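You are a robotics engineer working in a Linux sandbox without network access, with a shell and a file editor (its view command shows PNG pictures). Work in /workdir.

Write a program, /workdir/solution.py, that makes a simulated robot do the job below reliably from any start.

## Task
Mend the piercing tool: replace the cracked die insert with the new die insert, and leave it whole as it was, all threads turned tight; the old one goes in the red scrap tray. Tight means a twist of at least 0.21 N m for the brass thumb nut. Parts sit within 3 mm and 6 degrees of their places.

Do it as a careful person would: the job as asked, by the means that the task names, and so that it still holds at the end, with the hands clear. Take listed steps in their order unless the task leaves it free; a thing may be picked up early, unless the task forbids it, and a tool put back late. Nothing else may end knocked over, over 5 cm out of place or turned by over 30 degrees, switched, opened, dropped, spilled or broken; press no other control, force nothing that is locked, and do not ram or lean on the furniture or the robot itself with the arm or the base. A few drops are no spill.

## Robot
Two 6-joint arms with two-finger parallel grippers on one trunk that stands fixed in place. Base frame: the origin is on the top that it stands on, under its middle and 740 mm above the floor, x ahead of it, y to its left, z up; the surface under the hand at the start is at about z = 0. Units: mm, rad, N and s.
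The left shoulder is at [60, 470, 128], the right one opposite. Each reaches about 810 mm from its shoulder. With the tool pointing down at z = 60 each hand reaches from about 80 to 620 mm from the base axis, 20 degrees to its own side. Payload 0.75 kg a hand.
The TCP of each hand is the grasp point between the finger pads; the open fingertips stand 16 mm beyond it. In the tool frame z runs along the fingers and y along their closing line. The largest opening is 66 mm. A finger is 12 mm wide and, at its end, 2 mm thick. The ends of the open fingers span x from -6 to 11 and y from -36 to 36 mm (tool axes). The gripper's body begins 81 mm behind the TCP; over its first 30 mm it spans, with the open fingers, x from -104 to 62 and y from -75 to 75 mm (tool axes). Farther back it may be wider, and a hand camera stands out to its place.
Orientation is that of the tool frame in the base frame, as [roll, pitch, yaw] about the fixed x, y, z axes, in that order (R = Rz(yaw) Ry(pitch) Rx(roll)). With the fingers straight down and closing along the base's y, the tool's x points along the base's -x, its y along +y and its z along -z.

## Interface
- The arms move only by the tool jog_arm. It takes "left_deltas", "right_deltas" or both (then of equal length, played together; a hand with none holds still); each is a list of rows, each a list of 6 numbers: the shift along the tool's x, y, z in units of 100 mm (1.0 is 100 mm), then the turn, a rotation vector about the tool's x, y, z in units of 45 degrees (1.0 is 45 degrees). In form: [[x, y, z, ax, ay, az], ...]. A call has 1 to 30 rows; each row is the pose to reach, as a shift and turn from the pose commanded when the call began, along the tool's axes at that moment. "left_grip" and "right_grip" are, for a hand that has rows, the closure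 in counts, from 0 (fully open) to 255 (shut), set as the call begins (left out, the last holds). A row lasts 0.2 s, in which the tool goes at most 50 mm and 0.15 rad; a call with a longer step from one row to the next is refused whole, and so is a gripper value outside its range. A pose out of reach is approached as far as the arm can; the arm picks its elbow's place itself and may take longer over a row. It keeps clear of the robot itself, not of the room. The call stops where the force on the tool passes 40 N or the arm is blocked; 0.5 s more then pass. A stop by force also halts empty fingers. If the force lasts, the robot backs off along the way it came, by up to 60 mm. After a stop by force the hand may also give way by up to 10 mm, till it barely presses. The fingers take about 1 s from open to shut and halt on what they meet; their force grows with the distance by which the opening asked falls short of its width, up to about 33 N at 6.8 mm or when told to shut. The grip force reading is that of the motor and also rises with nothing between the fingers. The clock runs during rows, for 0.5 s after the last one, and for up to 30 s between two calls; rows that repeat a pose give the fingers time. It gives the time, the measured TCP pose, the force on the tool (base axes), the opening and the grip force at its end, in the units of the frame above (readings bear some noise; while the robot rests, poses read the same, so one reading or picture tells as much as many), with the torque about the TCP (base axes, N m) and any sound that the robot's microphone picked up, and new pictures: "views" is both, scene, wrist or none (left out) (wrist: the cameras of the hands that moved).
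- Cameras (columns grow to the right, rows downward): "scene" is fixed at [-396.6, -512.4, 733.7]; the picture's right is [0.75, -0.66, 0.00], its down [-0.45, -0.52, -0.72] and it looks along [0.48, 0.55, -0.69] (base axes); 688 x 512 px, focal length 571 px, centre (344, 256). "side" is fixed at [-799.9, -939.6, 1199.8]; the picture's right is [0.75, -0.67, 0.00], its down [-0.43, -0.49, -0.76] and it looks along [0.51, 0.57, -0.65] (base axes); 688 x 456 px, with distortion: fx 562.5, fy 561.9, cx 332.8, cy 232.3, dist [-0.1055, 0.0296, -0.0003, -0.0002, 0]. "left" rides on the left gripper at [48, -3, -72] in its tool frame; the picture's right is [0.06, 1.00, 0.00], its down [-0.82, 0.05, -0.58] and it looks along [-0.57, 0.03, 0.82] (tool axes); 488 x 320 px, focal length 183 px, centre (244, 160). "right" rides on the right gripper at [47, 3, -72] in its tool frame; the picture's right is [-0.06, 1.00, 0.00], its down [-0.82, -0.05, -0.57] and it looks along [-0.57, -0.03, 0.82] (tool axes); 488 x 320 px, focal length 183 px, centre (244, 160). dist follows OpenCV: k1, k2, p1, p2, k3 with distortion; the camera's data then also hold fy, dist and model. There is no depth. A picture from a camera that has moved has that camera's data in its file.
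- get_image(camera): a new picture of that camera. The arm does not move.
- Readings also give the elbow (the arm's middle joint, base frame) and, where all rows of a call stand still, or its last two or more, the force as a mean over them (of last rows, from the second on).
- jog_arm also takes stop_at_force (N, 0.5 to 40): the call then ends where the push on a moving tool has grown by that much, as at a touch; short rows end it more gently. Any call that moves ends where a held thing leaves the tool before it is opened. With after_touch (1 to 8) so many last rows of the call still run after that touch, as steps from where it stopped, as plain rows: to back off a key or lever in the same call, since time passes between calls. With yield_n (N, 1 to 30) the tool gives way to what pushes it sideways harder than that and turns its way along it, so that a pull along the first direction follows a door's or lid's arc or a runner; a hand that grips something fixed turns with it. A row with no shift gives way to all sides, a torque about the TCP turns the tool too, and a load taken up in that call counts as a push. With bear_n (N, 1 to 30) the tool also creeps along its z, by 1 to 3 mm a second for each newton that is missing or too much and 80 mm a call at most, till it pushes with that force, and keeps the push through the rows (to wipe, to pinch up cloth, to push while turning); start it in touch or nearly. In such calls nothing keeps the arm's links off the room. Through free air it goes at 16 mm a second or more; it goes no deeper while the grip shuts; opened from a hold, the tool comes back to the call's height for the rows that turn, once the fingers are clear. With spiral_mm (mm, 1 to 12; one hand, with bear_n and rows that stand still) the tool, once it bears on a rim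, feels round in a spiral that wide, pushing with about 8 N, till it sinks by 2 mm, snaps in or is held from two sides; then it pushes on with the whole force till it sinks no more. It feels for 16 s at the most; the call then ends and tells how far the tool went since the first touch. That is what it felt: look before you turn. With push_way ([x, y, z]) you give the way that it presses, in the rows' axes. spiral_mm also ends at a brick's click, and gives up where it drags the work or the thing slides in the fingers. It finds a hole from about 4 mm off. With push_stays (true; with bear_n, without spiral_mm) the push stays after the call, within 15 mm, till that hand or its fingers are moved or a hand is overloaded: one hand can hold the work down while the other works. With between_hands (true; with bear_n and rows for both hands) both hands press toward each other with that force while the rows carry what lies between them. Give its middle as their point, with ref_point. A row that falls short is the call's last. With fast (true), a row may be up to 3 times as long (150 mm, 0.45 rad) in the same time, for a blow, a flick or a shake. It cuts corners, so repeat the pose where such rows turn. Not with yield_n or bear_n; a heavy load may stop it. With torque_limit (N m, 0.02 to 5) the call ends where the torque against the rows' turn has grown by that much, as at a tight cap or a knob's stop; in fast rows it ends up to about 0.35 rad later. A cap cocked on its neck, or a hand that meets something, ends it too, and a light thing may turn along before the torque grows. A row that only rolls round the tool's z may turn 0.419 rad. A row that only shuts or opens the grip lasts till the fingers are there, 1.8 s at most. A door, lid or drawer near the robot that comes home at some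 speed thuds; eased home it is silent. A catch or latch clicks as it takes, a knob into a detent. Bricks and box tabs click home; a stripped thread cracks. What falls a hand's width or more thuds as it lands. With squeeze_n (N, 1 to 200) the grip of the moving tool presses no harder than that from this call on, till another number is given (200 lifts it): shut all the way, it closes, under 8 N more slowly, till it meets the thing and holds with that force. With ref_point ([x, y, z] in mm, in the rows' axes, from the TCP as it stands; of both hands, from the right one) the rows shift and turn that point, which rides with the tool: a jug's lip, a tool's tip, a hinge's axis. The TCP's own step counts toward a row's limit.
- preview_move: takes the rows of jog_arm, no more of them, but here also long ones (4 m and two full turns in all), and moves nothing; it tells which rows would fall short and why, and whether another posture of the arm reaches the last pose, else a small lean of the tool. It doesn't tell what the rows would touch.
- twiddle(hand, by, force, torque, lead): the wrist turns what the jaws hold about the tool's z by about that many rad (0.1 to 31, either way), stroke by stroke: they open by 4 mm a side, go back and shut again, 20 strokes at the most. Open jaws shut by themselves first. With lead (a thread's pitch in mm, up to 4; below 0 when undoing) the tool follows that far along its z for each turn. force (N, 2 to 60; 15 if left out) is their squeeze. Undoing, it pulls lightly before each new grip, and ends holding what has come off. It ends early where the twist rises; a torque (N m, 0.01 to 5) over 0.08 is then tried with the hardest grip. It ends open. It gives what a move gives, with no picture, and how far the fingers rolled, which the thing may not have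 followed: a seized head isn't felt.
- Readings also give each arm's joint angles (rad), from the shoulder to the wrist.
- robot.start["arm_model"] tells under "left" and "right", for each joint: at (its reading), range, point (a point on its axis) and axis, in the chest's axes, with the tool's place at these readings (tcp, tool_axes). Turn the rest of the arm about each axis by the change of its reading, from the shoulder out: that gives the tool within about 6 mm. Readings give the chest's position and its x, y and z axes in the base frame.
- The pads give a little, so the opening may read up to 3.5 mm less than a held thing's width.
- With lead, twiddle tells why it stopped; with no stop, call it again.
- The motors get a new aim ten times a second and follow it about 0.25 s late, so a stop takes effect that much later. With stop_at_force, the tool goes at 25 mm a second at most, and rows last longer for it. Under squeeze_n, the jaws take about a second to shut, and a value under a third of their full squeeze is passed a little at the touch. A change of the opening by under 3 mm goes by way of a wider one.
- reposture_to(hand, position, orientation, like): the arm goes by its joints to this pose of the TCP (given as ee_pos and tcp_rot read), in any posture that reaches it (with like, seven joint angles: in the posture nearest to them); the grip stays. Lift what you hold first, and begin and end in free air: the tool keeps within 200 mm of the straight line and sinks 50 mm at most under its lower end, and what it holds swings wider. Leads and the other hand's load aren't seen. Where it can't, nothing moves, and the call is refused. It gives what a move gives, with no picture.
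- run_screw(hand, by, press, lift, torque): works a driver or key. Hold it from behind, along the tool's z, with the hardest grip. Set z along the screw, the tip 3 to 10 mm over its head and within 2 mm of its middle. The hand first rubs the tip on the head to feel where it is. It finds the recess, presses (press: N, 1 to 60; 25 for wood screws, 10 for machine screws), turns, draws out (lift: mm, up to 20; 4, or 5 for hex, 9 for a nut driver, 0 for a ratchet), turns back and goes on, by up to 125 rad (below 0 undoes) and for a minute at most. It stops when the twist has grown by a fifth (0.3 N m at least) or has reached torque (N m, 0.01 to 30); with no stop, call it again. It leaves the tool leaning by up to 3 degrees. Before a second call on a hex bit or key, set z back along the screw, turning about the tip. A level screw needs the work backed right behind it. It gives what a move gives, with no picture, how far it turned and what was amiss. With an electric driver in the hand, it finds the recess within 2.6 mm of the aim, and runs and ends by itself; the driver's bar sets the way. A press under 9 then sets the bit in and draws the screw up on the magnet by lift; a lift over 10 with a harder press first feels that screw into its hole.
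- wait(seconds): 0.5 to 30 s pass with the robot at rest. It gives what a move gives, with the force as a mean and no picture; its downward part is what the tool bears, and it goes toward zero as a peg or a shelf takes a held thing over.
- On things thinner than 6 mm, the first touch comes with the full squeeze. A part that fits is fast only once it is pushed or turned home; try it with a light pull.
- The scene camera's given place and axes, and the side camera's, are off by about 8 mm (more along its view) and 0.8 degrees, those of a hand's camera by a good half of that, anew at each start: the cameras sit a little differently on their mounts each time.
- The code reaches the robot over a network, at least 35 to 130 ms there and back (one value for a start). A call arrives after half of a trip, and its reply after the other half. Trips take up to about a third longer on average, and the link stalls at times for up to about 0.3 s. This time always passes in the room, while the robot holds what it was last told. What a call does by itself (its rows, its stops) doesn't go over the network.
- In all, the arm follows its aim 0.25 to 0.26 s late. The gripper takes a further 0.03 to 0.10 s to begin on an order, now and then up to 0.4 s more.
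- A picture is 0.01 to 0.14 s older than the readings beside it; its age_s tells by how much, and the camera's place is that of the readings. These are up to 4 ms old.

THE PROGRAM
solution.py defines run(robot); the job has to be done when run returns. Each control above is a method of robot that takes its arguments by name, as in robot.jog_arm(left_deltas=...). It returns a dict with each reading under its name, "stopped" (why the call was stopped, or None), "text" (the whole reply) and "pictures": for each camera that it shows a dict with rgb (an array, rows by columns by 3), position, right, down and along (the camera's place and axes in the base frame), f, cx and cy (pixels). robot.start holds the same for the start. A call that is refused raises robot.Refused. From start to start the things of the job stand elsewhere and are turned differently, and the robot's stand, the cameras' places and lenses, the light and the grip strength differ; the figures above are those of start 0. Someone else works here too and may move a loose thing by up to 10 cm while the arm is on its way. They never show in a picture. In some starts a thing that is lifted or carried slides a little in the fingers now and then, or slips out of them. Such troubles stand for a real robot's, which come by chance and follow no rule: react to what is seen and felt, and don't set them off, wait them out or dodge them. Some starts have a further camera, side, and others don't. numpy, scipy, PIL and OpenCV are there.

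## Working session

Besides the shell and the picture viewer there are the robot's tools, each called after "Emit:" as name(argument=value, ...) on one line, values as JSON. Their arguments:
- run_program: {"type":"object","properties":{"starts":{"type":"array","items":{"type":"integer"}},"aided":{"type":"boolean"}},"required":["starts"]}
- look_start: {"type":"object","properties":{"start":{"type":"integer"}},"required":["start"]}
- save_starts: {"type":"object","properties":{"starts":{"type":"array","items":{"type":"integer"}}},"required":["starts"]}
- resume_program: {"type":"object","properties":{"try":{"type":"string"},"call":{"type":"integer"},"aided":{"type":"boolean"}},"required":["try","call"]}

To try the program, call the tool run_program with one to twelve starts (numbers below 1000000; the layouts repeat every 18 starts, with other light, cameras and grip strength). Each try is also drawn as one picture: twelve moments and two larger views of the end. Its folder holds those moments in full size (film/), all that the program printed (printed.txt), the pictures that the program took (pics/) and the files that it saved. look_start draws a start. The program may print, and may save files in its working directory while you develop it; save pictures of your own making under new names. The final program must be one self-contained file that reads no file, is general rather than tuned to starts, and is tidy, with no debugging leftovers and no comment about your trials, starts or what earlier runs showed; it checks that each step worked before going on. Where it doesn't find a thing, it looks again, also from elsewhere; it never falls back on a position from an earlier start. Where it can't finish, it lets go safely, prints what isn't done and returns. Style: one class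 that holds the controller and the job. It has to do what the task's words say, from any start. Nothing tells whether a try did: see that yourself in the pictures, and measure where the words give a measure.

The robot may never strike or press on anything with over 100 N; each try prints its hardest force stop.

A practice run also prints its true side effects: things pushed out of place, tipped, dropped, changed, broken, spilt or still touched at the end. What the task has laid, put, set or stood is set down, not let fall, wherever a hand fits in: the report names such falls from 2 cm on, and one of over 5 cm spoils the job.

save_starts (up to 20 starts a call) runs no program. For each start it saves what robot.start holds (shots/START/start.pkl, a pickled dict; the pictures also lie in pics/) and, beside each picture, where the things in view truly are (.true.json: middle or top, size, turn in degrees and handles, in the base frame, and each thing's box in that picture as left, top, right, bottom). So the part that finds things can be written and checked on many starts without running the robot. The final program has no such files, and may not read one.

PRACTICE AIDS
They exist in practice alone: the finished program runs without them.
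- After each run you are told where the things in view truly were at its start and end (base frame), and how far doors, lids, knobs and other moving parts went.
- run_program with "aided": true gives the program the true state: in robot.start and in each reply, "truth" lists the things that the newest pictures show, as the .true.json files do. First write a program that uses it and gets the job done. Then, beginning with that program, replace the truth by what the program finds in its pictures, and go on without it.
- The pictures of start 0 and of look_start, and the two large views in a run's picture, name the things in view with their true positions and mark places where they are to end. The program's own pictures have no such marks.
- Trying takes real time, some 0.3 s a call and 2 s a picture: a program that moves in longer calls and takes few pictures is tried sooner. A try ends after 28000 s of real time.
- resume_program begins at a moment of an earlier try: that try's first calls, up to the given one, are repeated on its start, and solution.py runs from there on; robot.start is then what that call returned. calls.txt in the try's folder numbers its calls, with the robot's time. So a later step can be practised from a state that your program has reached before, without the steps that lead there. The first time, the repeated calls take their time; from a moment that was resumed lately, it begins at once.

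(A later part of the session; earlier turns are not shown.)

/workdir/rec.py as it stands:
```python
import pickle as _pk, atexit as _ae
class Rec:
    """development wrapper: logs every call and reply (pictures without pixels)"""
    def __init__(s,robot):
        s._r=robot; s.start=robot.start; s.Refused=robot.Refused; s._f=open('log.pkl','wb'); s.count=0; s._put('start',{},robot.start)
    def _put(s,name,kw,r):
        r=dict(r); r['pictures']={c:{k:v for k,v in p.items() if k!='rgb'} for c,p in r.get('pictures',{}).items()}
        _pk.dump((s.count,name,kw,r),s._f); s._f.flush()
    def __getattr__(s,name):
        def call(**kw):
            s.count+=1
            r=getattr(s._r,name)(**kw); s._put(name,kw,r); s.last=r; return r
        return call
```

Emit:
run_program(starts=[38,39,41,42,43,44,46,51,70], aided=true)

```text
start 38: the program ran to its end; ended at 1404 s after 665 calls; force stops 0; side effects: none; picture: runs/020_start38/film.png
truly, at the start (base frame, mm): new die insert middle [96.0, -181.0, 9.0], turned 156.0 degrees; stripper plate middle [180.0, -50.0, 53.0], turned -90.0 degrees; piercing punch middle [180.0, -50.0, 68.0], turned -90.0 degrees; spacer bush middle [180.0, 5.0, 36.0], turned -90.0 degrees; spacer bush middle [180.0, -105.0, 36.0], turned -90.0 degrees; brass thumb nut middle [180.0, 5.0, 67.0], turned -90.0 degrees; brass thumb nut middle [180.0, -105.0, 67.0], turned -90.0 degrees; cracked die insert middle [180.0, -50.0, 34.0], turned -90.0 degrees; scrap tray top [180.0, 210.0, 4.0], turned -90.0 degrees; leaflet middle [436.0, -137.0, 133.0], turned -106.0 degrees; red scrap tray middle [180.0, 210.0, 15.0], turned -90.0 degrees
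truly, at the end (base frame, mm): new die insert middle [180.0, -50.0, 34.0], turned -90.0 degrees; stripper plate middle [180.0, -49.0, 53.0], turned -91.0 degrees; piercing punch middle [180.0, -49.0, 68.0], turned -90.0 degrees; spacer bush middle [180.0, 5.0, 36.0], turned -90.0 degrees; spacer bush middle [180.0, -105.0, 36.0], turned -90.0 degrees; brass thumb nut middle [180.0, 5.0, 67.0], turned -100.0 degrees; brass thumb nut middle [180.0, -105.0, 67.0], turned -140.0 degrees; cracked die insert middle [181.0, 229.0, 13.0], turned -45.0 degrees; scrap tray top [180.0, 210.0, 4.0], turned -90.0 degrees; leaflet middle [436.0, -137.0, 133.0], turned -106.0 degrees; red scrap tray middle [180.0, 210.0, 15.0], turned -90.0 degrees
Trying again: the second thumb nut slipped out of the fingers.

start 39: the program ran to its end; ended at 1247 s after 632 calls; force stops 0; side effects: none; picture: runs/020_start39/film.png
truly, at the start (base frame, mm): new die insert middle [23.0, -293.0, 9.0], turned 58.0 degrees; stripper plate middle [130.0, 0.0, 53.0], turned -90.0 degrees; piercing punch middle [130.0, 0.0, 68.0], turned -90.0 degrees; spacer bush middle [130.0, 55.0, 36.0], turned -90.0 degrees; spacer bush middle [130.0, -55.0, 36.0], turned -90.0 degrees; brass thumb nut middle [130.0, 55.0, 67.0], turned -90.0 degrees; brass thumb nut middle [130.0, -55.0, 67.0], turned -90.0 degrees; cracked die insert middle [130.0, 0.0, 34.0], turned -90.0 degrees; scrap tray top [130.0, 260.0, 4.0], turned -90.0 degrees; leaflet middle [394.0, 80.0, 133.0], turned -88.0 degrees; red scrap tray middle [130.0, 260.0, 15.0], turned -90.0 degrees
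truly, at the end (base frame, mm): new die insert middle [130.0, 0.0, 34.0], turned 90.0 degrees; stripper plate middle [130.0, 0.0, 53.0], turned -90.0 degrees; piercing punch middle [129.0, 1.0, 68.0], turned -90.0 degrees; spacer bush middle [130.0, 55.0, 36.0], turned -90.0 degrees; spacer bush middle [130.0, -55.0, 36.0], turned -90.0 degrees; brass thumb nut middle [130.0, 55.0, 67.0], turned -110.0 degrees; brass thumb nut middle [130.0, -55.0, 67.0], turned -90.0 degrees; cracked die insert middle [130.0, 239.0, 13.0], turned -90.0 degrees; scrap tray top [131.0, 259.0, 4.0], turned -90.0 degrees; red scrap tray middle [131.0, 259.0, 15.0], turned -90.0 degrees; leaflet middle [394.0, 80.0, 133.0], turned -88.0 degrees
Trying again: the first thumb nut isn't where it was.

start 41: the program ran to its end; ended at 1181 s after 612 calls; force stops 0; side effects: none; picture: runs/020_start41/film.png
truly, at the start (base frame, mm): new die insert middle [40.0, -213.0, 9.0], turned -140.0 degrees; stripper plate middle [180.0, -50.0, 53.0], turned -90.0 degrees; piercing punch middle [180.0, -50.0, 68.0], turned -90.0 degrees; spacer bush middle [180.0, 5.0, 36.0], turned -90.0 degrees; spacer bush middle [180.0, -105.0, 36.0], turned -90.0 degrees; brass thumb nut middle [180.0, 5.0, 67.0], turned -90.0 degrees; brass thumb nut middle [180.0, -105.0, 67.0], turned -90.0 degrees; cracked die insert middle [180.0, -50.0, 34.0], turned -90.0 degrees; scrap tray top [180.0, 210.0, 4.0], turned -90.0 degrees; leaflet middle [440.0, -84.0, 133.0], turned -85.0 degrees; red scrap tray middle [180.0, 210.0, 15.0], turned -90.0 degrees
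truly, at the end (base frame, mm): new die insert middle [180.0, -50.0, 34.0], turned -90.0 degrees; stripper plate middle [180.0, -50.0, 53.0], turned -90.0 degrees; piercing punch middle [180.0, -51.0, 68.0], turned -90.0 degrees; spacer bush middle [180.0, 5.0, 36.0], turned -90.0 degrees; spacer bush middle [180.0, -105.0, 36.0], turned -90.0 degrees; brass thumb nut middle [180.0, 5.0, 67.0], turned -146.0 degrees; brass thumb nut middle [180.0, -105.0, 67.0], turned -90.0 degrees; cracked die insert middle [179.0, 229.0, 13.0], turned -45.0 degrees; scrap tray top [180.0, 210.0, 4.0], turned -90.0 degrees; red scrap tray middle [180.0, 210.0, 15.0], turned -90.0 degrees; leaflet middle [440.0, -84.0, 133.0], turned -85.0 degrees

start 42: the program ran to its end; ended at 1321 s after 651 calls; force stops 0; side effects: none; picture: runs/020_start42/film.png
truly, at the start (base frame, mm): new die insert middle [27.0, -194.0, 9.0], turned -52.0 degrees; stripper plate middle [130.0, 0.0, 53.0], turned -90.0 degrees; piercing punch middle [130.0, 0.0, 68.0], turned -90.0 degrees; spacer bush middle [130.0, 55.0, 36.0], turned -90.0 degrees; spacer bush middle [130.0, -55.0, 36.0], turned -90.0 degrees; brass thumb nut middle [130.0, 55.0, 67.0], turned -90.0 degrees; brass thumb nut middle [130.0, -55.0, 67.0], turned -90.0 degrees; cracked die insert middle [130.0, 0.0, 34.0], turned -90.0 degrees; scrap tray top [130.0, 260.0, 4.0], turned -90.0 degrees; leaflet middle [417.0, 0.0, 133.0], turned -77.0 degrees; red scrap tray middle [130.0, 260.0, 15.0], turned -90.0 degrees
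truly, at the end (base frame, mm): new die insert middle [130.0, 0.0, 34.0], turned -90.0 degrees; stripper plate middle [130.0, -1.0, 53.0], turned -90.0 degrees; piercing punch middle [129.0, 0.0, 68.0], turned -90.0 degrees; spacer bush middle [130.0, 55.0, 36.0], turned -90.0 degrees; spacer bush middle [130.0, -55.0, 36.0], turned -90.0 degrees; brass thumb nut middle [130.0, 55.0, 67.0], turned -151.0 degrees; brass thumb nut middle [130.0, -55.0, 67.0], turned -101.0 degrees; cracked die insert middle [126.0, 241.0, 13.0], turned -90.0 degrees; scrap tray top [127.0, 260.0, 4.0], turned -90.0 degrees; red scrap tray middle [127.0, 260.0, 15.0], turned -90.0 degrees; leaflet middle [417.0, 0.0, 133.0], turned -77.0 degrees

start 43: the program ran to its end; ended at 1283 s after 624 calls; force stops 0; side effects: none; picture: runs/020_start43/film.png
truly, at the start (base frame, mm): new die insert middle [54.0, -264.0, 9.0], turned -65.0 degrees; stripper plate middle [130.0, 0.0, 53.0], turned -90.0 degrees; piercing punch middle [130.0, 0.0, 68.0], turned -90.0 degrees; spacer bush middle [130.0, 55.0, 36.0], turned -90.0 degrees; spacer bush middle [130.0, -55.0, 36.0], turned -90.0 degrees; brass thumb nut middle [130.0, 55.0, 67.0], turned -90.0 degrees; brass thumb nut middle [130.0, -55.0, 67.0], turned -90.0 degrees; cracked die insert middle [130.0, 0.0, 34.0], turned -90.0 degrees; scrap tray top [130.0, 260.0, 4.0], turned -90.0 degrees; leaflet middle [374.0, 66.0, 133.0], turned -107.0 degrees; red scrap tray middle [130.0, 260.0, 15.0], turned -90.0 degrees
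truly, at the end (base frame, mm): new die insert middle [130.0, 0.0, 34.0], turned -90.0 degrees; stripper plate middle [130.0, 1.0, 53.0], turned -90.0 degrees; piercing punch middle [130.0, 1.0, 68.0], turned -90.0 degrees; spacer bush middle [130.0, 55.0, 36.0], turned -90.0 degrees; spacer bush middle [130.0, -55.0, 36.0], turned -90.0 degrees; brass thumb nut middle [130.0, 55.0, 67.0], turned 161.0 degrees; brass thumb nut middle [130.0, -55.0, 67.0], turned 141.0 degrees; cracked die insert middle [131.0, 238.0, 13.0], turned -90.0 degrees; scrap tray top [130.0, 259.0, 4.0], turned -90.0 degrees; red scrap tray middle [130.0, 259.0, 15.0], turned -90.0 degrees; leaflet middle [374.0, 66.0, 133.0], turned -107.0 degrees

start 44: the program ran to its end; ended at 1548 s after 730 calls; force stops 0; side effects: none; picture: runs/020_start44/film.png
truly, at the start (base frame, mm): new die insert middle [128.0, -231.0, 9.0], turned 68.0 degrees; stripper plate middle [130.0, 0.0, 53.0], turned -90.0 degrees; piercing punch middle [130.0, 0.0, 68.0], turned -90.0 degrees; spacer bush middle [130.0, 55.0, 36.0], turned -90.0 degrees; spacer bush middle [130.0, -55.0, 36.0], turned -90.0 degrees; brass thumb nut middle [130.0, 55.0, 67.0], turned -90.0 degrees; brass thumb nut middle [130.0, -55.0, 67.0], turned -90.0 degrees; cracked die insert middle [130.0, 0.0, 34.0], turned -90.0 degrees; scrap tray top [130.0, 260.0, 4.0], turned -90.0 degrees; leaflet middle [390.0, -100.0, 133.0], turned -72.0 degrees; red scrap tray middle [130.0, 260.0, 15.0], turned -90.0 degrees
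truly, at the end (base frame, mm): new die insert middle [130.0, 0.0, 34.0], turned 90.0 degrees; stripper plate middle [131.0, -1.0, 53.0], turned -90.0 degrees; piercing punch middle [130.0, 0.0, 68.0], turned -90.0 degrees; spacer bush middle [130.0, 55.0, 36.0], turned -90.0 degrees; spacer bush middle [130.0, -55.0, 36.0], turned -90.0 degrees; brass thumb nut middle [130.0, 55.0, 67.0], turned -90.0 degrees; brass thumb nut middle [130.0, -55.0, 67.0], turned 58.0 degrees; cracked die insert middle [130.0, 240.0, 13.0], turned -90.0 degrees; scrap tray top [130.0, 260.0, 4.0], turned -90.0 degrees; leaflet middle [390.0, -100.0, 133.0], turned -72.0 degrees; red scrap tray middle [130.0, 260.0, 15.0], turned -90.0 degrees

start 46: the program ran to its end; ended at 1320 s after 680 calls; force stops 0; side effects: none; picture: runs/020_start46/film.png
truly, at the start (base frame, mm): new die insert middle [292.0, -82.0, 9.0], turned 16.0 degrees; stripper plate middle [180.0, -50.0, 53.0], turned -90.0 degrees; piercing punch middle [180.0, -50.0, 68.0], turned -90.0 degrees; spacer bush middle [180.0, 5.0, 36.0], turned -90.0 degrees; spacer bush middle [180.0, -105.0, 36.0], turned -90.0 degrees; brass thumb nut middle [180.0, 5.0, 67.0], turned -90.0 degrees; brass thumb nut middle [180.0, -105.0, 67.0], turned -90.0 degrees; cracked die insert middle [180.0, -50.0, 34.0], turned -90.0 degrees; scrap tray top [180.0, 210.0, 4.0], turned -90.0 degrees; leaflet middle [491.0, -27.0, 133.0], turned -106.0 degrees; red scrap tray middle [180.0, 210.0, 15.0], turned -90.0 degrees
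truly, at the end (base frame, mm): new die insert middle [180.0, -50.0, 34.0], turned 90.0 degrees; stripper plate middle [179.0, -49.0, 53.0], turned -90.0 degrees; piercing punch middle [179.0, -49.0, 68.0], turned -91.0 degrees; spacer bush middle [180.0, 5.0, 36.0], turned -90.0 degrees; spacer bush middle [180.0, -105.0, 36.0], turned -90.0 degrees; brass thumb nut middle [180.0, 5.0, 67.0], turned 18.0 degrees; brass thumb nut middle [180.0, -105.0, 67.0], turned -117.0 degrees; cracked die insert middle [182.0, 228.0, 13.0], turned -45.0 degrees; scrap tray top [180.0, 209.0, 4.0], turned -90.0 degrees; red scrap tray middle [180.0, 209.0, 15.0], turned -90.0 degrees; leaflet middle [491.0, -27.0, 133.0], turned -106.0 degrees
Trying again: the stripper plate slipped out of the fingers.

start 51: the program ran to its end; ended at 1321 s after 656 calls; force stops 0; side effects: none; picture: runs/020_start51/film.png
truly, at the start (base frame, mm): new die insert middle [261.0, 173.0, 9.0], turned 104.0 degrees; stripper plate middle [120.0, 50.0, 53.0], turned 90.0 degrees; piercing punch middle [120.0, 50.0, 68.0], turned 90.0 degrees; spacer bush middle [120.0, -5.0, 36.0], turned 90.0 degrees; spacer bush middle [120.0, 105.0, 36.0], turned 90.0 degrees; brass thumb nut middle [120.0, -5.0, 67.0], turned 90.0 degrees; brass thumb nut middle [120.0, 105.0, 67.0], turned 90.0 degrees; cracked die insert middle [120.0, 50.0, 34.0], turned 90.0 degrees; scrap tray top [120.0, -210.0, 4.0], turned 90.0 degrees; red scrap tray middle [120.0, -210.0, 15.0], turned 90.0 degrees
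truly, at the end (base frame, mm): new die insert middle [120.0, 50.0, 34.0], turned 90.0 degrees; stripper plate middle [119.0, 51.0, 53.0], turned 90.0 degrees; piercing punch middle [120.0, 50.0, 68.0], turned 90.0 degrees; spacer bush middle [120.0, 105.0, 36.0], turned 90.0 degrees; brass thumb nut middle [120.0, -5.0, 67.0], turned 14.0 degrees; brass thumb nut middle [120.0, 105.0, 67.0], turned 72.0 degrees; cracked die insert middle [121.0, -189.0, 13.0], turned 90.0 degrees; scrap tray top [120.0, -210.0, 4.0], turned 90.0 degrees; red scrap tray middle [120.0, -210.0, 15.0], turned 90.0 degrees
Trying again: the first thumb nut isn't where it was.

start 70: the program ran to its end; ended at 1203 s after 610 calls; force stops 0; side effects: none; picture: runs/020_start70/film.png
truly, at the start (base frame, mm): new die insert middle [426.0, 193.0, 9.0], turned -88.0 degrees; stripper plate middle [370.0, 0.0, 53.0], turned 90.0 degrees; piercing punch middle [370.0, 0.0, 68.0], turned 90.0 degrees; spacer bush middle [370.0, -55.0, 36.0], turned 90.0 degrees; spacer bush middle [370.0, 55.0, 36.0], turned 90.0 degrees; brass thumb nut middle [370.0, -55.0, 67.0], turned 90.0 degrees; brass thumb nut middle [370.0, 55.0, 67.0], turned 90.0 degrees; cracked die insert middle [370.0, 0.0, 34.0], turned 90.0 degrees; scrap tray top [370.0, -260.0, 4.0], turned 90.0 degrees; leaflet middle [184.0, -66.0, 133.0], turned 92.0 degrees; red scrap tray middle [370.0, -260.0, 15.0], turned 90.0 degrees
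truly, at the end (base frame, mm): new die insert middle [370.0, 0.0, 34.0], turned -90.0 degrees; stripper plate middle [369.0, 1.0, 53.0], turned 90.0 degrees; piercing punch middle [370.0, 0.0, 68.0], turned 90.0 degrees; spacer bush middle [370.0, -55.0, 36.0], turned 90.0 degrees; spacer bush middle [370.0, 55.0, 36.0], turned 90.0 degrees; brass thumb nut middle [370.0, -55.0, 67.0], turned 32.0 degrees; brass thumb nut middle [370.0, 55.0, 67.0], turned 39.0 degrees; cracked die insert middle [370.0, -240.0, 13.0], turned 45.0 degrees; scrap tray top [370.0, -260.0, 4.0], turned 90.0 degrees; red scrap tray middle [370.0, -260.0, 15.0], turned 90.0 degrees; leaflet middle [184.0, -66.0, 133.0], turned 92.0 degrees
```

```bash
cd /workdir; cp -r src src_020
python3 rep.py 20 | cut -c1-260; for s in 38 46; do grep -m1 -B6 -A16 '^!!' runs/020_start$s/dev.txt | grep -v "REST\|look\|#" | cut -c1-170; echo; done
```

```text
== /020_start38 calls 664 ["251 travel InterruptedError('the second thumb nut slipped out of the fin"]
  mates pun1 new1 str2 fir1 sec1 pun1 | lifts [-1.5, 0.7, 1.5, -0.0, 0.1, -1.6] | downs [2, 2, 2, 1] | maxFz 21 | tight ['0.43', '0.43']
  held | 5 | fir@141 0.99 [-1.   1.9  0.4] | new@332 0.96 [0.1 1.7 1.7] | str@378 0.91 [-0.2  0.2  4.5] | fir@407 0.90 [ 1.2 -2.4 -0.3] | pun@648 0.91 [ 0.6 -1.7  0.6]
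   ["stopped in row 16 (left hand): the held thing left the tool; the commanded pose is now the measured one']"]
== /020_start39 calls 631 ['358 pick InterruptedError("the first thumb nut isn\'t where it was")']
  mates pun1 new1 str1 fir1 sec1 pun1 | lifts [-0.2, -1.0, -1.5, -2.2, -1.4, -1.8] | downs [2, 2, 1, 2, 1] | maxFz 29 | tight ['0.53', '0.45']
  held | 3 | new@323 0.95 [-0.1  1.9  1.8] | str@340 0.72 [-0.3  2.1 -1. ] | str@342 0.98 [0.2 2.3 2.7]
  low ['first t 0.15']
== /020_start41 calls 611 []
  mates pun1 new1 str1 fir1 sec1 pun1 | lifts [-1.0, -1.5, 0.7, -2.1, -3.4, -3.1] | downs [2, 2, 2, 1] | maxFz 25 | tight ['0.43', '0.42']
  held | 1 | str@339 0.99 [0.1 3.2 0.9]
== /020_start42 calls 650 []
  mates pun1 new1 str2 fir1 sec1 pun1 | lifts [-1.4, -2.0, -0.9, -3.3, -0.5, -2.8] | downs [2, 2, 2, 2] | maxFz 27 | tight ['0.48', '0.41']
  held | 4 | fir@141 1.00 [-0.9  2.2  0. ] | str@357 0.98 [-0.1  0.2  2.8] | fir@385 0.93 [ 2.1 -4.1 -0.5] | pun@631 0.91 [ 0.8 -2.3  0.7]
== /020_start43 calls 622 []
  mates pun1 new1 str1 fir1 sec1 pun1 | lifts [-0.9, -0.7, -1.0, -1.0, 0.1, -2.0] | downs [2, 2, 1, 1] | maxFz 22 | tight ['0.43', '0.44']
  held | 3 | new@305 0.96 [-0.2  2.5  1.7] | str@338 0.98 [-0.   2.2  1. ] | sec@486 0.98 [-1.8  0.1 -0.1]
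== /020_start44 calls 729 []
  mates pun1 new1 str6 fir2 sec1 pun1 | lifts [0.7, -1.4, -3.0, -4.5, -2.9, -1.3] | downs [2, 2, 2, 1] | maxFz 18 | tight ['0.48', '0.40']
  held | 2 | str@376 0.99 [-0.1  0.2  2.5] | str@394 0.99 [-0.1  0.2  2.5]
  low ['new die 0.20', 'new die 0.18']
== /020_start46 calls 679 ["330 pick InterruptedError('the stripper plate slipped out of the fingers"]
  mates pun1 new1 str1 fir2 sec3 pun1 | lifts [-0.1, -1.2, -0.1, -3.7, -1.2, -2.2] | downs [2, 2, 2, 2, 2] | maxFz 25 | tight ['0.46', '0.42']
  held | 4 | fir@133 0.87 [-1.1  1.8  0.1] | new@309 0.84 [0.  1.6 1.5] | str@350 0.99 [1.8 4.7 1.1] | sec@530 0.97 [ 0.2 -2.4 -0.3]
   ["stopped in row 12 (left hand): the held thing left the tool; the commanded pose is now the measured one']"]
== /020_start51 calls 656 ['389 pick InterruptedError("the first thumb nut isn\'t where it was")']
  mates pun1 new1 str3 fir1 sec1 pun1 | lifts [-2.1, -2.6, -2.1, -5.0, 1.1, -2.6] | downs [2, 2, 2, 1] | maxFz 18 | tight ['0.41', '0.45']
  held | 2 | fir@408 0.92 [ 1.8 -3.5 -0.3] | pun@639 0.92 [ 0.1 -1.6  0.4]
  low ['first t 0.17']
== /020_start70 calls 610 []
  mates pun1 new1 str1 fir1 sec1 pun1 | lifts [0.8, 1.3, -0.0, -2.5, -1.5, -1.0] | downs [2, 2, 2, 2] | maxFz 17 | tight ['0.40', '0.41']
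  held | 3 | sec@236 0.92 [-0.5  1.8  0.2] | fir@355 0.94 [ 2.4 -4.6  5. ] | sec@484 0.94 [-2.5  0.2  0. ]
     249 move l 3 (55.4 -0.5 114.4 | 0.0) miss [-0.3  0.2  2.  -0.1  0.3 -0.1] Fz -6 o 27.0
       held 0.97 67 [-0.2  0.1 -0.1  0.  -0.1 -0. ] at [ 0.1  0.1 17.8] TRUE [180.0, 5.0, 106.0] yaw -157.0 tilt 0
250 PUT left None False cpu 46
250 TRAVEL left (74.9 -90.1 59.8 | 90.0) cpu 47
!! 251 travel InterruptedError('the second thumb nut slipped out of the fingers')
251 RECOVER cpu 47
     253 move l 3 (69.2 -64.5 125.1 | 65.1) miss [-0.2  0.1 -3.5  0.  -0.2 -0.2] Fz -1 o 14.0
253 BRING second thumb nut None cpu 47
253 LOCATE second thumb nut cpu 47
   sightings second thumb nut ['0.96 (223.4 89.4 0.0 | -0.0)', '0.67 (576.7 98.1 -0.0 | -0.0)']
   sightings second thumb nut []
255 VISIT second thumb nut  cpu 49
255 TRAVEL left (136.3 -45.5 66.1 | -1.1) cpu 49
     256 move l 15 (136.3 -45.5 66.1 | -1.1) miss [ 0.1 -1.4 -2.8 -0.  -0.3 -0. ] Fz -4 o 65.6
       measure second thumb nut True 0.85 74 [ 1.5  2.8 -0.5 -0.   0.   0. ] (225.0 92.3 -0.5 | -0.0) TRUE [227.0, 88.0, 8.0] yaw 130.0 tilt 0
257 PICK second thumb nut ('left', 90, 0) cpu 49
257 TRAVEL left (139.1 -47.1 63.1 | -1.1) cpu 49
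     258 move l 1 (139.1 -47.1 63.1 | -1.1) miss [-0.7 -0.6 -0.5 -0.1 -0.   0. ] Fz 2 o 65.6

     325 move l 4 (151.3 89.7 40.5 | -0.1) miss [-1.4  1.3 -0.2  0.  -0.1 -0.3] Fz -2 o 49.8
       measure stripper plate True 0.91 205 [-0.   0.   0.  -0.  -0.2 -0.1] (87.0 101.9 0.4 | 91.0) TRUE [92.0, 100.0, 6.0] yaw -90.0 tilt 0
     327 move l 4 (151.3 89.7 22.5 | -0.1) miss [-0.9  1.1  0.3 -0.1  0.1  0. ] Fz 0 o 49.8
     328 move l 2 (151.3 89.7 18.5 | -0.1) miss [-0.1 -0.1 -1.   0.1 -0.1  0.1] Fz -0 o 49.8
!! 330 pick InterruptedError('the stripper plate slipped out of the fingers')
330 RECOVER cpu 51
     332 move l 7 (149.8 89.3 104.9 | 0.1) miss [ 2.5  0.  -6.3  0.1 -1.3 -0. ] Fz 0 o 14.0
332 BRING stripper plate piercing tool cpu 51
332 LOCATE stripper plate cpu 51
   sightings stripper plate ['0.97 (90.8 100.6 -0.0 | 88.6)']
   sightings stripper plate ['0.66 (675.7 152.4 0.0 | 55.7)', '0.60 (-158.6 180.7 0.0 | 64.6)']
334 VISIT stripper plate  cpu 55
334 TRAVEL left (149.9 86.0 97.1 | -1.2) cpu 55
     335 move l 1 (149.9 86.0 97.1 | -1.2) miss [ 0.4 -0.6  0.2  0.1  0.1  0.1] Fz 0 o 66.0
       measure stripper plate True 0.94 204 [ 2.   1.2  0.6 -0.  -0.1  0.5] (89.6 102.6 0.5 | 89.1) TRUE [94.0, 101.0, 6.0] yaw -92.0 tilt 0
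336 PICK stripper plate ('right', 180, -15) cpu 55
336 TRAVEL left (449.3 -192.6 190.1 | 76.8) cpu 55
     337 move l 18 (449.3 -192.6 190.1 | 76.8) miss [ 0.1 -0.4  1.9  0.2  0.1  0.1] Fz 2 o 66.0
```

```bash
cd /workdir; ls; wc -l src/*.py; cat mk.sh full.py
```

```text
__pycache__
chk.py
ck_bare.pkl
ck_insert.pkl
ck_nut.pkl
ck_nutoff.pkl
ck_nuton.pkl
ck_plate.pkl
ck_snug.pkl
core.py
devlib.py
devx.py
dry.py
dump.py
ed.py
exp1.py
exp10.py
exp2.py
exp3.py
exp4.py
exp5.py
exp6.py
exp7.py
exp8.py
exp9.py
fing.py
finger.pkl
full.py
hand_obs.pkl
ident.py
leaf.npy
logs.py
mk.sh
mont.py
pics
prev.npy
rec.py
rep.py
runs
shotlib.py
shots
solution.py
src
src_016
src_020
src_old
start0
t1.py
t10.py
t11.py
t12.py
t13.py
t14.py
t15.py
t16.py
t17.py
t18.py
t19.py
t2.py
t20.py
t21.py
t22.py
t23.py
t24.py
t25.py
t26.py
t27.py
t28.py
t29.py
t3.py
t30.py
t31.py
t4.py
t5.py
t6.py
t7.py
t8.py
t9.py
v
  141 src/a_geom.py
  172 src/b_fit.py
   29 src/c_fingers.py
   87 src/d_arm.py
   64 src/e_parts.py
  110 src/f_search.py
  219 src/g_control.py
   76 src/h_plan.py
  179 src/i_see.py
  314 src/j_job.py
 1391 total
cd /workdir; cat src/*.py rec.py devx.py $1 > solution.py; python3 -m py_compile solution.py
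def run(robot):
    X(Rec(robot)).work()
```

```bash
cd /workdir; cat src/a_geom.py src/b_fit.py src/c_fingers.py
```

```text
import contextlib
import itertools
from types import SimpleNamespace as Record

import cv2
import numpy as np
from scipy.optimize import minimize
from scipy.spatial import cKDTree
from scipy.spatial.transform import Rotation

DEG = np.pi / 180
UP = np.array([0.0, 0.0, 1.0])


# ---------------------------------------------------------------- poses (4 x 4, mm)

def pose(shift=(0, 0, 0), turn=(0, 0, 0)):
    T = np.eye(4)
    T[:3, :3] = cv2.Rodrigues(np.asarray(turn, float))[0]
    T[:3, 3] = shift
    return T


def flat(x, y, z=0.0, yaw=0.0):
    return pose((x, y, z), (0, 0, yaw))


def inv(T):
    out = np.eye(4)
    out[:3, :3] = T[:3, :3].T
    out[:3, 3] = -T[:3, :3].T @ T[:3, 3]
    return out


def six(T):
    """Shift and rotation vector of a pose."""
    return np.r_[T[:3, 3], Rotation.from_matrix(T[:3, :3]).as_rotvec()]


def apply(T, points):
    return np.asarray(points, float) @ T[:3, :3].T + T[:3, 3]


def shifted(T, shift):
    return pose(shift) @ T


def yaw_of(T):
    return np.arctan2(T[1, 0], T[0, 0])


def upright(T):
    return flat(*T[:3, 3], yaw_of(T))


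def wrap(angle, period=2 * np.pi):
    return (angle + period / 2) % period - period / 2


def norm(v):
    return np.linalg.norm(v, axis=-1)


def unit(v):
    return v / np.maximum(norm(v), 1e-9)[..., None]


# ---------------------------------------------------------------- shapes

SPACING = 1.5
ROUND = np.c_[np.cos(np.arange(16) * np.pi / 8), np.sin(np.arange(16) * np.pi / 8), np.zeros(16)]


def line(a, b, face1=(0, 0, 0), face2=(0, 0, 0), spacing=SPACING):
    """Edge samples, one a row: point, tangent and the normals of the two faces that meet there."""
    a, b = np.asarray(a, float), np.asarray(b, float)
    n = max(1, int(norm(b - a) / spacing))
    points = a + np.outer((np.arange(n) + 0.5) / n, b - a)
    return np.c_[points, np.tile(np.r_[unit(b - a), face1, face2], (n, 1))]


def ring(x, r, z, side=1, hole=False):
    n = int(max(16, 2 * np.pi * r / SPACING))
    angle = (np.arange(n) + 0.5) * 2 * np.pi / n
    out = np.c_[np.cos(angle), np.sin(angle), np.zeros(n)]
    cap = np.tile(side * UP, (n, 1))
    return np.c_[r * out + (x, 0, z), np.cross(UP, out), cap, -cap if hole else out]


def prism(corners, z0, z1):
    corners = np.c_[np.asarray(corners, float), np.zeros(len(corners))]
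    ahead = np.roll(corners, -1, 0)
    normals = unit(np.cross(ahead - corners, UP))
    edges = []
    for a, b, n, before in zip(corners, ahead, normals, np.roll(normals, 1, 0)):
        edges += [line(a + z1 * UP, b + z1 * UP, UP, n), line(a + z0 * UP, b + z0 * UP, -UP, n),
                  line(a + z0 * UP, a + z1 * UP, before, n)]
    planes = np.r_[np.c_[normals, (normals * corners).sum(1)], [[0, 0, 1, z1], [0, 0, -1, -z0]]]
    return Record(edges=np.vstack(edges), solids=[planes], barrels=[])


def box(length, width, z0, z1, x=0.0):
    signs = np.array([[-1, -1], [1, -1], [1, 1], [-1, 1]])
    return prism(signs * (length / 2, width / 2) + (x, 0), z0, z1)


def cylinder(r, z0, z1):
    planes = np.r_[np.c_[ROUND, np.full(len(ROUND), 0.98 * r)], [[0, 0, 1, z1], [0, 0, -1, -z0]]]
    return Record(edges=np.r_[ring(0, r, z1), ring(0, r, z0, -1)], solids=[planes], barrels=[(z0 * UP, z1 * UP, r)])


def hole(r, z, x=0.0):
    return Record(edges=ring(x, r, z, hole=True), solids=[], barrels=[])


def join(*shapes):
    return Record(edges=np.vstack([s.edges for s in shapes]),
                  solids=[p for s in shapes for p in s.solids],
                  barrels=[b for s in shapes for b in s.barrels])


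def placed(shape, T):
    R, shift = T[:3, :3], T[:3, 3]
    return Record(edges=shape.edges @ np.kron(np.eye(4), R.T) + np.r_[shift, np.zeros(9)],
                  solids=[np.c_[p[:, :3] @ R.T, p[:, 3] + p[:, :3] @ R.T @ shift] for p in shape.solids],
                  barrels=[(*apply(T, (a, b)), r) for a, b, r in shape.barrels])


def hidden(solids, eye, points, margin):
    """Which points the convex solids, grown by the margin, hide from the eye."""
    out = np.zeros(len(points), bool)
    rays = points - eye
    for planes in solids:
        rate = rays @ planes[:, :3].T
        rate[np.abs(rate) < 1e-9] = 1e-9
        t = (planes[:, 3] + margin - planes[:, :3] @ eye) / rate
        enter = np.maximum(np.where(rate < 0, t, 0).max(1), 0)
        out |= enter < np.minimum(np.where(rate > 0, t, 1).min(1), 1)
    return out


# ---------------------------------------------------------------- fitting shapes to pictures

def make_view(picture):
    rgb = np.ascontiguousarray(picture["rgb"], np.uint8)
    f, centre = picture["f"], np.array([picture["cx"], picture["cy"]]) - 0.5
    if picture.get("dist") is not None:
        ideal = np.array([[f, 0, centre[0]], [0, f, centre[1]], [0, 0, 1]])
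        lens = ideal.copy()
        lens[1, 1] = picture.get("fy", f)
        maps = cv2.initUndistortRectifyMap(lens, np.array(picture["dist"], float), None, ideal,
                                           rgb.shape[1::-1], cv2.CV_32FC1)
        rgb = cv2.remap(rgb, *maps, cv2.INTER_CUBIC, borderMode=cv2.BORDER_REPLICATE)
    T = pose(picture["position"])
    axes = np.c_[picture["right"], picture["down"], picture["along"]]
    T[:3, :3] = Rotation.from_matrix(axes).as_matrix()
    image = cv2.GaussianBlur(rgb.astype(np.float32), (0, 0), 0.6)
    return Record(image=image, f=f, centre=centre, T=T, size=np.array(rgb.shape[1::-1]),
                  masked=np.zeros(rgb.shape[:2], bool))


def project(view, points):
    return view.f * points[..., :2] / np.maximum(points[..., 2:], 1.0) + view.centre


def sample(image, uv):
    uv = uv.astype(np.float32)
    return cv2.remap(image, uv[..., 0], uv[..., 1], cv2.INTER_LINEAR, borderMode=cv2.BORDER_REPLICATE)


def in_sight(view, uv, border=3):
    inside = ((uv >= border) & (uv <= view.size - 1 - border)).all(-1)
    col, row = np.moveaxis(np.clip(np.round(uv), 0, view.size - 1).astype(int), -1, 0)
    return inside & ~view.masked[row, col]


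def cover(view, points):
    """Leave the patch that these points (camera frame) span out of all fitting."""
    uv = np.clip(project(view, points[points[:, 2] > 0]), -5000, 5000)
    if len(uv):
        hull = cv2.convexHull(np.round(uv).astype(np.int32))
        cv2.fillConvexPoly(view.masked.view(np.uint8), hull, 1)
        cv2.polylines(view.masked.view(np.uint8), [hull], True, 1, 6)


def outline(view, shape, T, blockers=()):
    """The edge samples of a shape at T (camera frame) that the picture should show."""
    eye = inv(T)[:3, 3]
    edges = [shape.edges]
    for a, b, r in shape.barrels:
        side = np.cross(unit(b - a), eye - a)
        near = r / max(norm(side), r)
        if near < 0.95:
            toward, across = r * near * unit(np.cross(side, b - a)), r * np.sqrt(1 - near ** 2) * unit(side)
            edges += [line(a + toward + sign * across, b + toward + sign * across) for sign in (-1, 1)]
    edges = np.vstack(edges)
    points = apply(T, edges[:, :3])
    edges = edges[(points[:, 2] > 8) & in_sight(view, project(view, points))]
    keep = ~hidden(shape.solids, eye, edges[:, :3], -0.05)
    for other, at in blockers:
        keep &= ~hidden(other.solids, inv(at)[:3, 3], apply(inv(at) @ T, edges[:, :3]), 1.0)
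    edges = edges[keep]
    uv = project(view, apply(T, edges[:, :3]))
    along = project(view, apply(T, edges[:, :3] + edges[:, 3:6])) - uv
    normal = unit(along[:, ::-1] * (1, -1))
    weight = np.minimum(norm(along) * SPACING / 2, 1.0)
    sight = eye - edges[:, :3]
    crease = ((edges[:, 6:9] * sight).sum(1) > 0) & ((edges[:, 9:] * sight).sum(1) > 0)
    if len(uv):
        i, j = cKDTree(uv).query_pairs(2.8, output_type="ndarray").T
        twin = (np.abs((normal[i] * normal[j]).sum(1)) > 0.9) & (
            norm(np.cross(edges[j, :3] - edges[i, :3], edges[i, 3:6])) > 1.2)
        for a, b in ((i[twin], j[twin]), (j[twin], i[twin])):
            weight[np.unique(a[crease[a] | ~crease[b]])] *= 0.1
    return Record(points=edges[:, :3], uv=uv, normal=normal, weight=weight, crease=crease)


def find_edges(view, seen, reach):
    """Offset (pixels, along the normal) and strength of the likeliest edge near each sample."""
    steps = np.arange(-reach - 1, reach + 1.01, 0.5)
    spots = seen.uv[:, None] + steps[:, None] * seen.normal[:, None]
    along = (seen.normal[:, ::-1] * (1, -1))[:, None]
    profile = sum(sample(view.image, spots + k * along) for k in (-0.8, 0, 0.8)) / 3
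    slope = norm(profile[:, 2:] - profile[:, :-2])
    left, mid, right, steps = slope[:, :-2], slope[:, 1:-1], slope[:, 2:], steps[2:-2]
    merit = ((mid >= left) & (mid > right)) * np.sqrt(mid) * np.exp(-0.7 * (steps / reach) ** 2)
    pick = (np.arange(len(mid)), merit.argmax(1))
    bend = np.minimum(left[pick] - 2 * mid[pick] + right[pick], -1e-6)
    offset = steps[pick[1]] + 0.25 * np.clip((left[pick] - right[pick]) / bend, -1, 1)
    return offset, mid[pick] * (merit[pick] > 0)


def fit(view, shape, T, pivot, spread, blockers=(), begin=None, reaches=(5, 3, 2, 1.5)):
    """Refine the pose T of a shape in the camera frame on the picture's edges.

    The change is a shift and turn in the frame `pivot`, with standard deviations `spread`."""
    local = inv(pivot) @ T
    change = np.zeros(6) if begin is None else six(inv(pivot) @ begin @ inv(local))
    prior = np.diag(1 / np.asarray(spread, float) ** 2)
    result = Record(T=T, score=0.0, support=0.0, change=change, info=prior)
    for reach in reaches:
        seen = outline(view, shape, pivot @ pose(change[:3], change[3:]) @ local, blockers)
        if len(seen.uv) < 12:
            return result
        offset, strength = find_edges(view, seen, reach)
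        found = seen.uv + offset[:, None] * seen.normal
        trust = seen.weight * np.clip((strength - 2.5) / 12, 0, 1)
        points = apply(local, seen.points)
        for width in (1.3 * reach, reach, 0.7 * reach):
            turned = apply(pose(turn=change[3:]), points)
            at = apply(pivot, turned + change[:3])
            miss = ((found - project(view, at)) * seen.normal).sum(1)
            pull = np.c_[seen.normal, -(seen.normal * at[:, :2]).sum(1) / at[:, 2]]
            pull = (view.f * pull / at[:, 2:]) @ pivot[:3, :3]
            J = np.c_[pull, np.cross(turned, pull)]
            w = trust * np.clip(1 - (miss / width) ** 2, 0, 1) ** 2 / (0.4 * reach) ** 2
            info = J.T @ (w[:, None] * J)
            change = change + np.linalg.solve(info + prior, J.T @ (w * miss) - prior @ change)
    good = np.clip((strength - 3) / 4, 0, 1) * np.clip(2.5 - np.abs(miss) / np.hypot(0.35, 0.25 * view.f / at[:, 2]), 0, 1)
    share = seen.weight * np.where(seen.crease, 0.4, 1.0)
    return Record(T=pivot @ pose(change[:3], change[3:]) @ local, score=share @ good / share.sum(),
                  support=seen.weight @ good, change=change, info=info)


def slide_search(view, shape, T, reach, rolls=(0,), blockers=(), count=3):
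    """Poses near T, by turns of the camera alone, whose outline lies best on the picture's edges."""
    seen = outline(view, shape, T, blockers)
    if len(seen.uv) < 12:
        return []
    every = slice(None, None, 1 + len(seen.uv) // 250)
    weight = (seen.weight * np.where(seen.crease, 0.4, 1.0))[every]
    soft = cv2.GaussianBlur(view.image, (0, 0), 0.8)
    gx, gy = (cv2.Sobel(soft, cv2.CV_32F, *d, scale=0.125) for d in ((1, 0), (0, 1)))
    maps = []
    for angle in np.arange(8) * np.pi / 8:
        across = norm(np.float32(np.cos(angle)) * gx + np.float32(np.sin(angle)) * gy)
        maps.append(across / (across + 10))
    maps = [np.maximum(maps[k] - maps[k - 4], 0) * ~view.masked for k in range(8)]
    maps = [np.pad(cv2.GaussianBlur(m, (0, 0), 1.2), reach) for m in maps]
    rays = apply(T, seen.points[every])
    middle = unit(weight @ unit(rays))
    slant = np.arctan2(seen.normal[every, 1], seen.normal[every, 0])
    span = 2 * reach + 1
    peaks = []
    for roll in rolls:
        spin = pose(turn=roll * middle)
        uv = np.clip(np.round(project(view, apply(spin, rays))), 0, view.size - 1).astype(int)
        total = np.zeros((span, span), np.float32)
        for (col, row), k, w in zip(uv, np.round((slant + roll) * 8 / np.pi).astype(int) % 8, weight):
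            total += np.float32(w) * maps[k][row:row + span, col:col + span]
        for row, col in np.argwhere(total == cv2.dilate(total, np.ones((7, 7), np.uint8)))[:400]:
            peaks.append((total[row, col], np.array([col, row]) - reach, spin))
    chosen, poses = [], []
    for _, shift, spin in sorted(peaks, key=lambda peak: -peak[0]):
        if len(poses) < count and all(norm(shift - other) > 4 for other in chosen):
            aim = unit(np.r_[project(view, middle * 100) + shift - view.centre, view.f])
            chosen.append(shift)
            poses.append(pose(turn=np.cross(middle, aim)) @ spin @ T)
    return poses


def register(view, shape, T, pivot, spread, blockers=(), reach=0):
    """Like fit, looking farther and farther round T (at last by `reach` pixels) till the shape matches well."""
    fits = []
    for reaches in ((2, 2, 1.5), (4, 3, 2, 1.5), (9, 6, 4, 3, 2, 1.5)):
        if all(found.score < 0.92 for found in fits):
            fits.append(fit(view, shape, T, pivot, spread, blockers, None, reaches))
    if reach and all(found.score < 0.75 for found in fits):
        fits += [fit(view, shape, T, pivot, spread, blockers, begin, (8, 6, 4, 3, 2, 1.5))
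                 for begin in slide_search(view, shape, T, reach, np.arange(-2, 3) * reach / 700, blockers)]
    return max(fits, key=lambda found: found.score)


# ---------------------------------------------------------------- the fingers as the hand camera sees them

FINGER_EDGES = np.array([
    [[10.88, 0.07, 16.19], [2.16, -0.04, 16.04]],
    [[-1.00, -0.09, 16.88], [-25.66, 6.72, -51.11]],
    [[8.45, 2.08, 15.69], [18.36, 23.30, -33.14]],
    [[12.33, 6.51, -45.03], [19.94, 7.41, -53.15]],
    [[19.59, 7.87, -55.11], [6.37, 7.74, -55.18]],
    [[-16.62, 24.56, -48.03], [-12.30, 23.08, -37.08]]])
FINGER_HULLS = [
    np.array([[10.5, 0.5, 16], [0, 0.5, 16], [9, 2, 16], [-36, 10.5, -82], [21, 29, -46], [0, 45, -70]]),
    np.array([[23, 6, -40], [26.5, 8, -46], [24, 24, -41], [20, 40, -50], [-10, 20, -80], [0, 45, -70]])]


def on_finger(points, side, opening):
    return points * (1, side, 1) + (0, side * opening / 2, 0)


def finger_shape(opening):
    edges = [line(*on_finger(edge, side, opening), spacing=1.0) for edge in FINGER_EDGES for side in (-1, 1)]
    return Record(edges=np.vstack(edges), solids=[], barrels=[])


def mask_fingers(view, mount, opening):
    for hull in FINGER_HULLS:
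        for side in (-1, 1):
            cover(view, apply(inv(mount), on_finger(hull, side, opening)))
```

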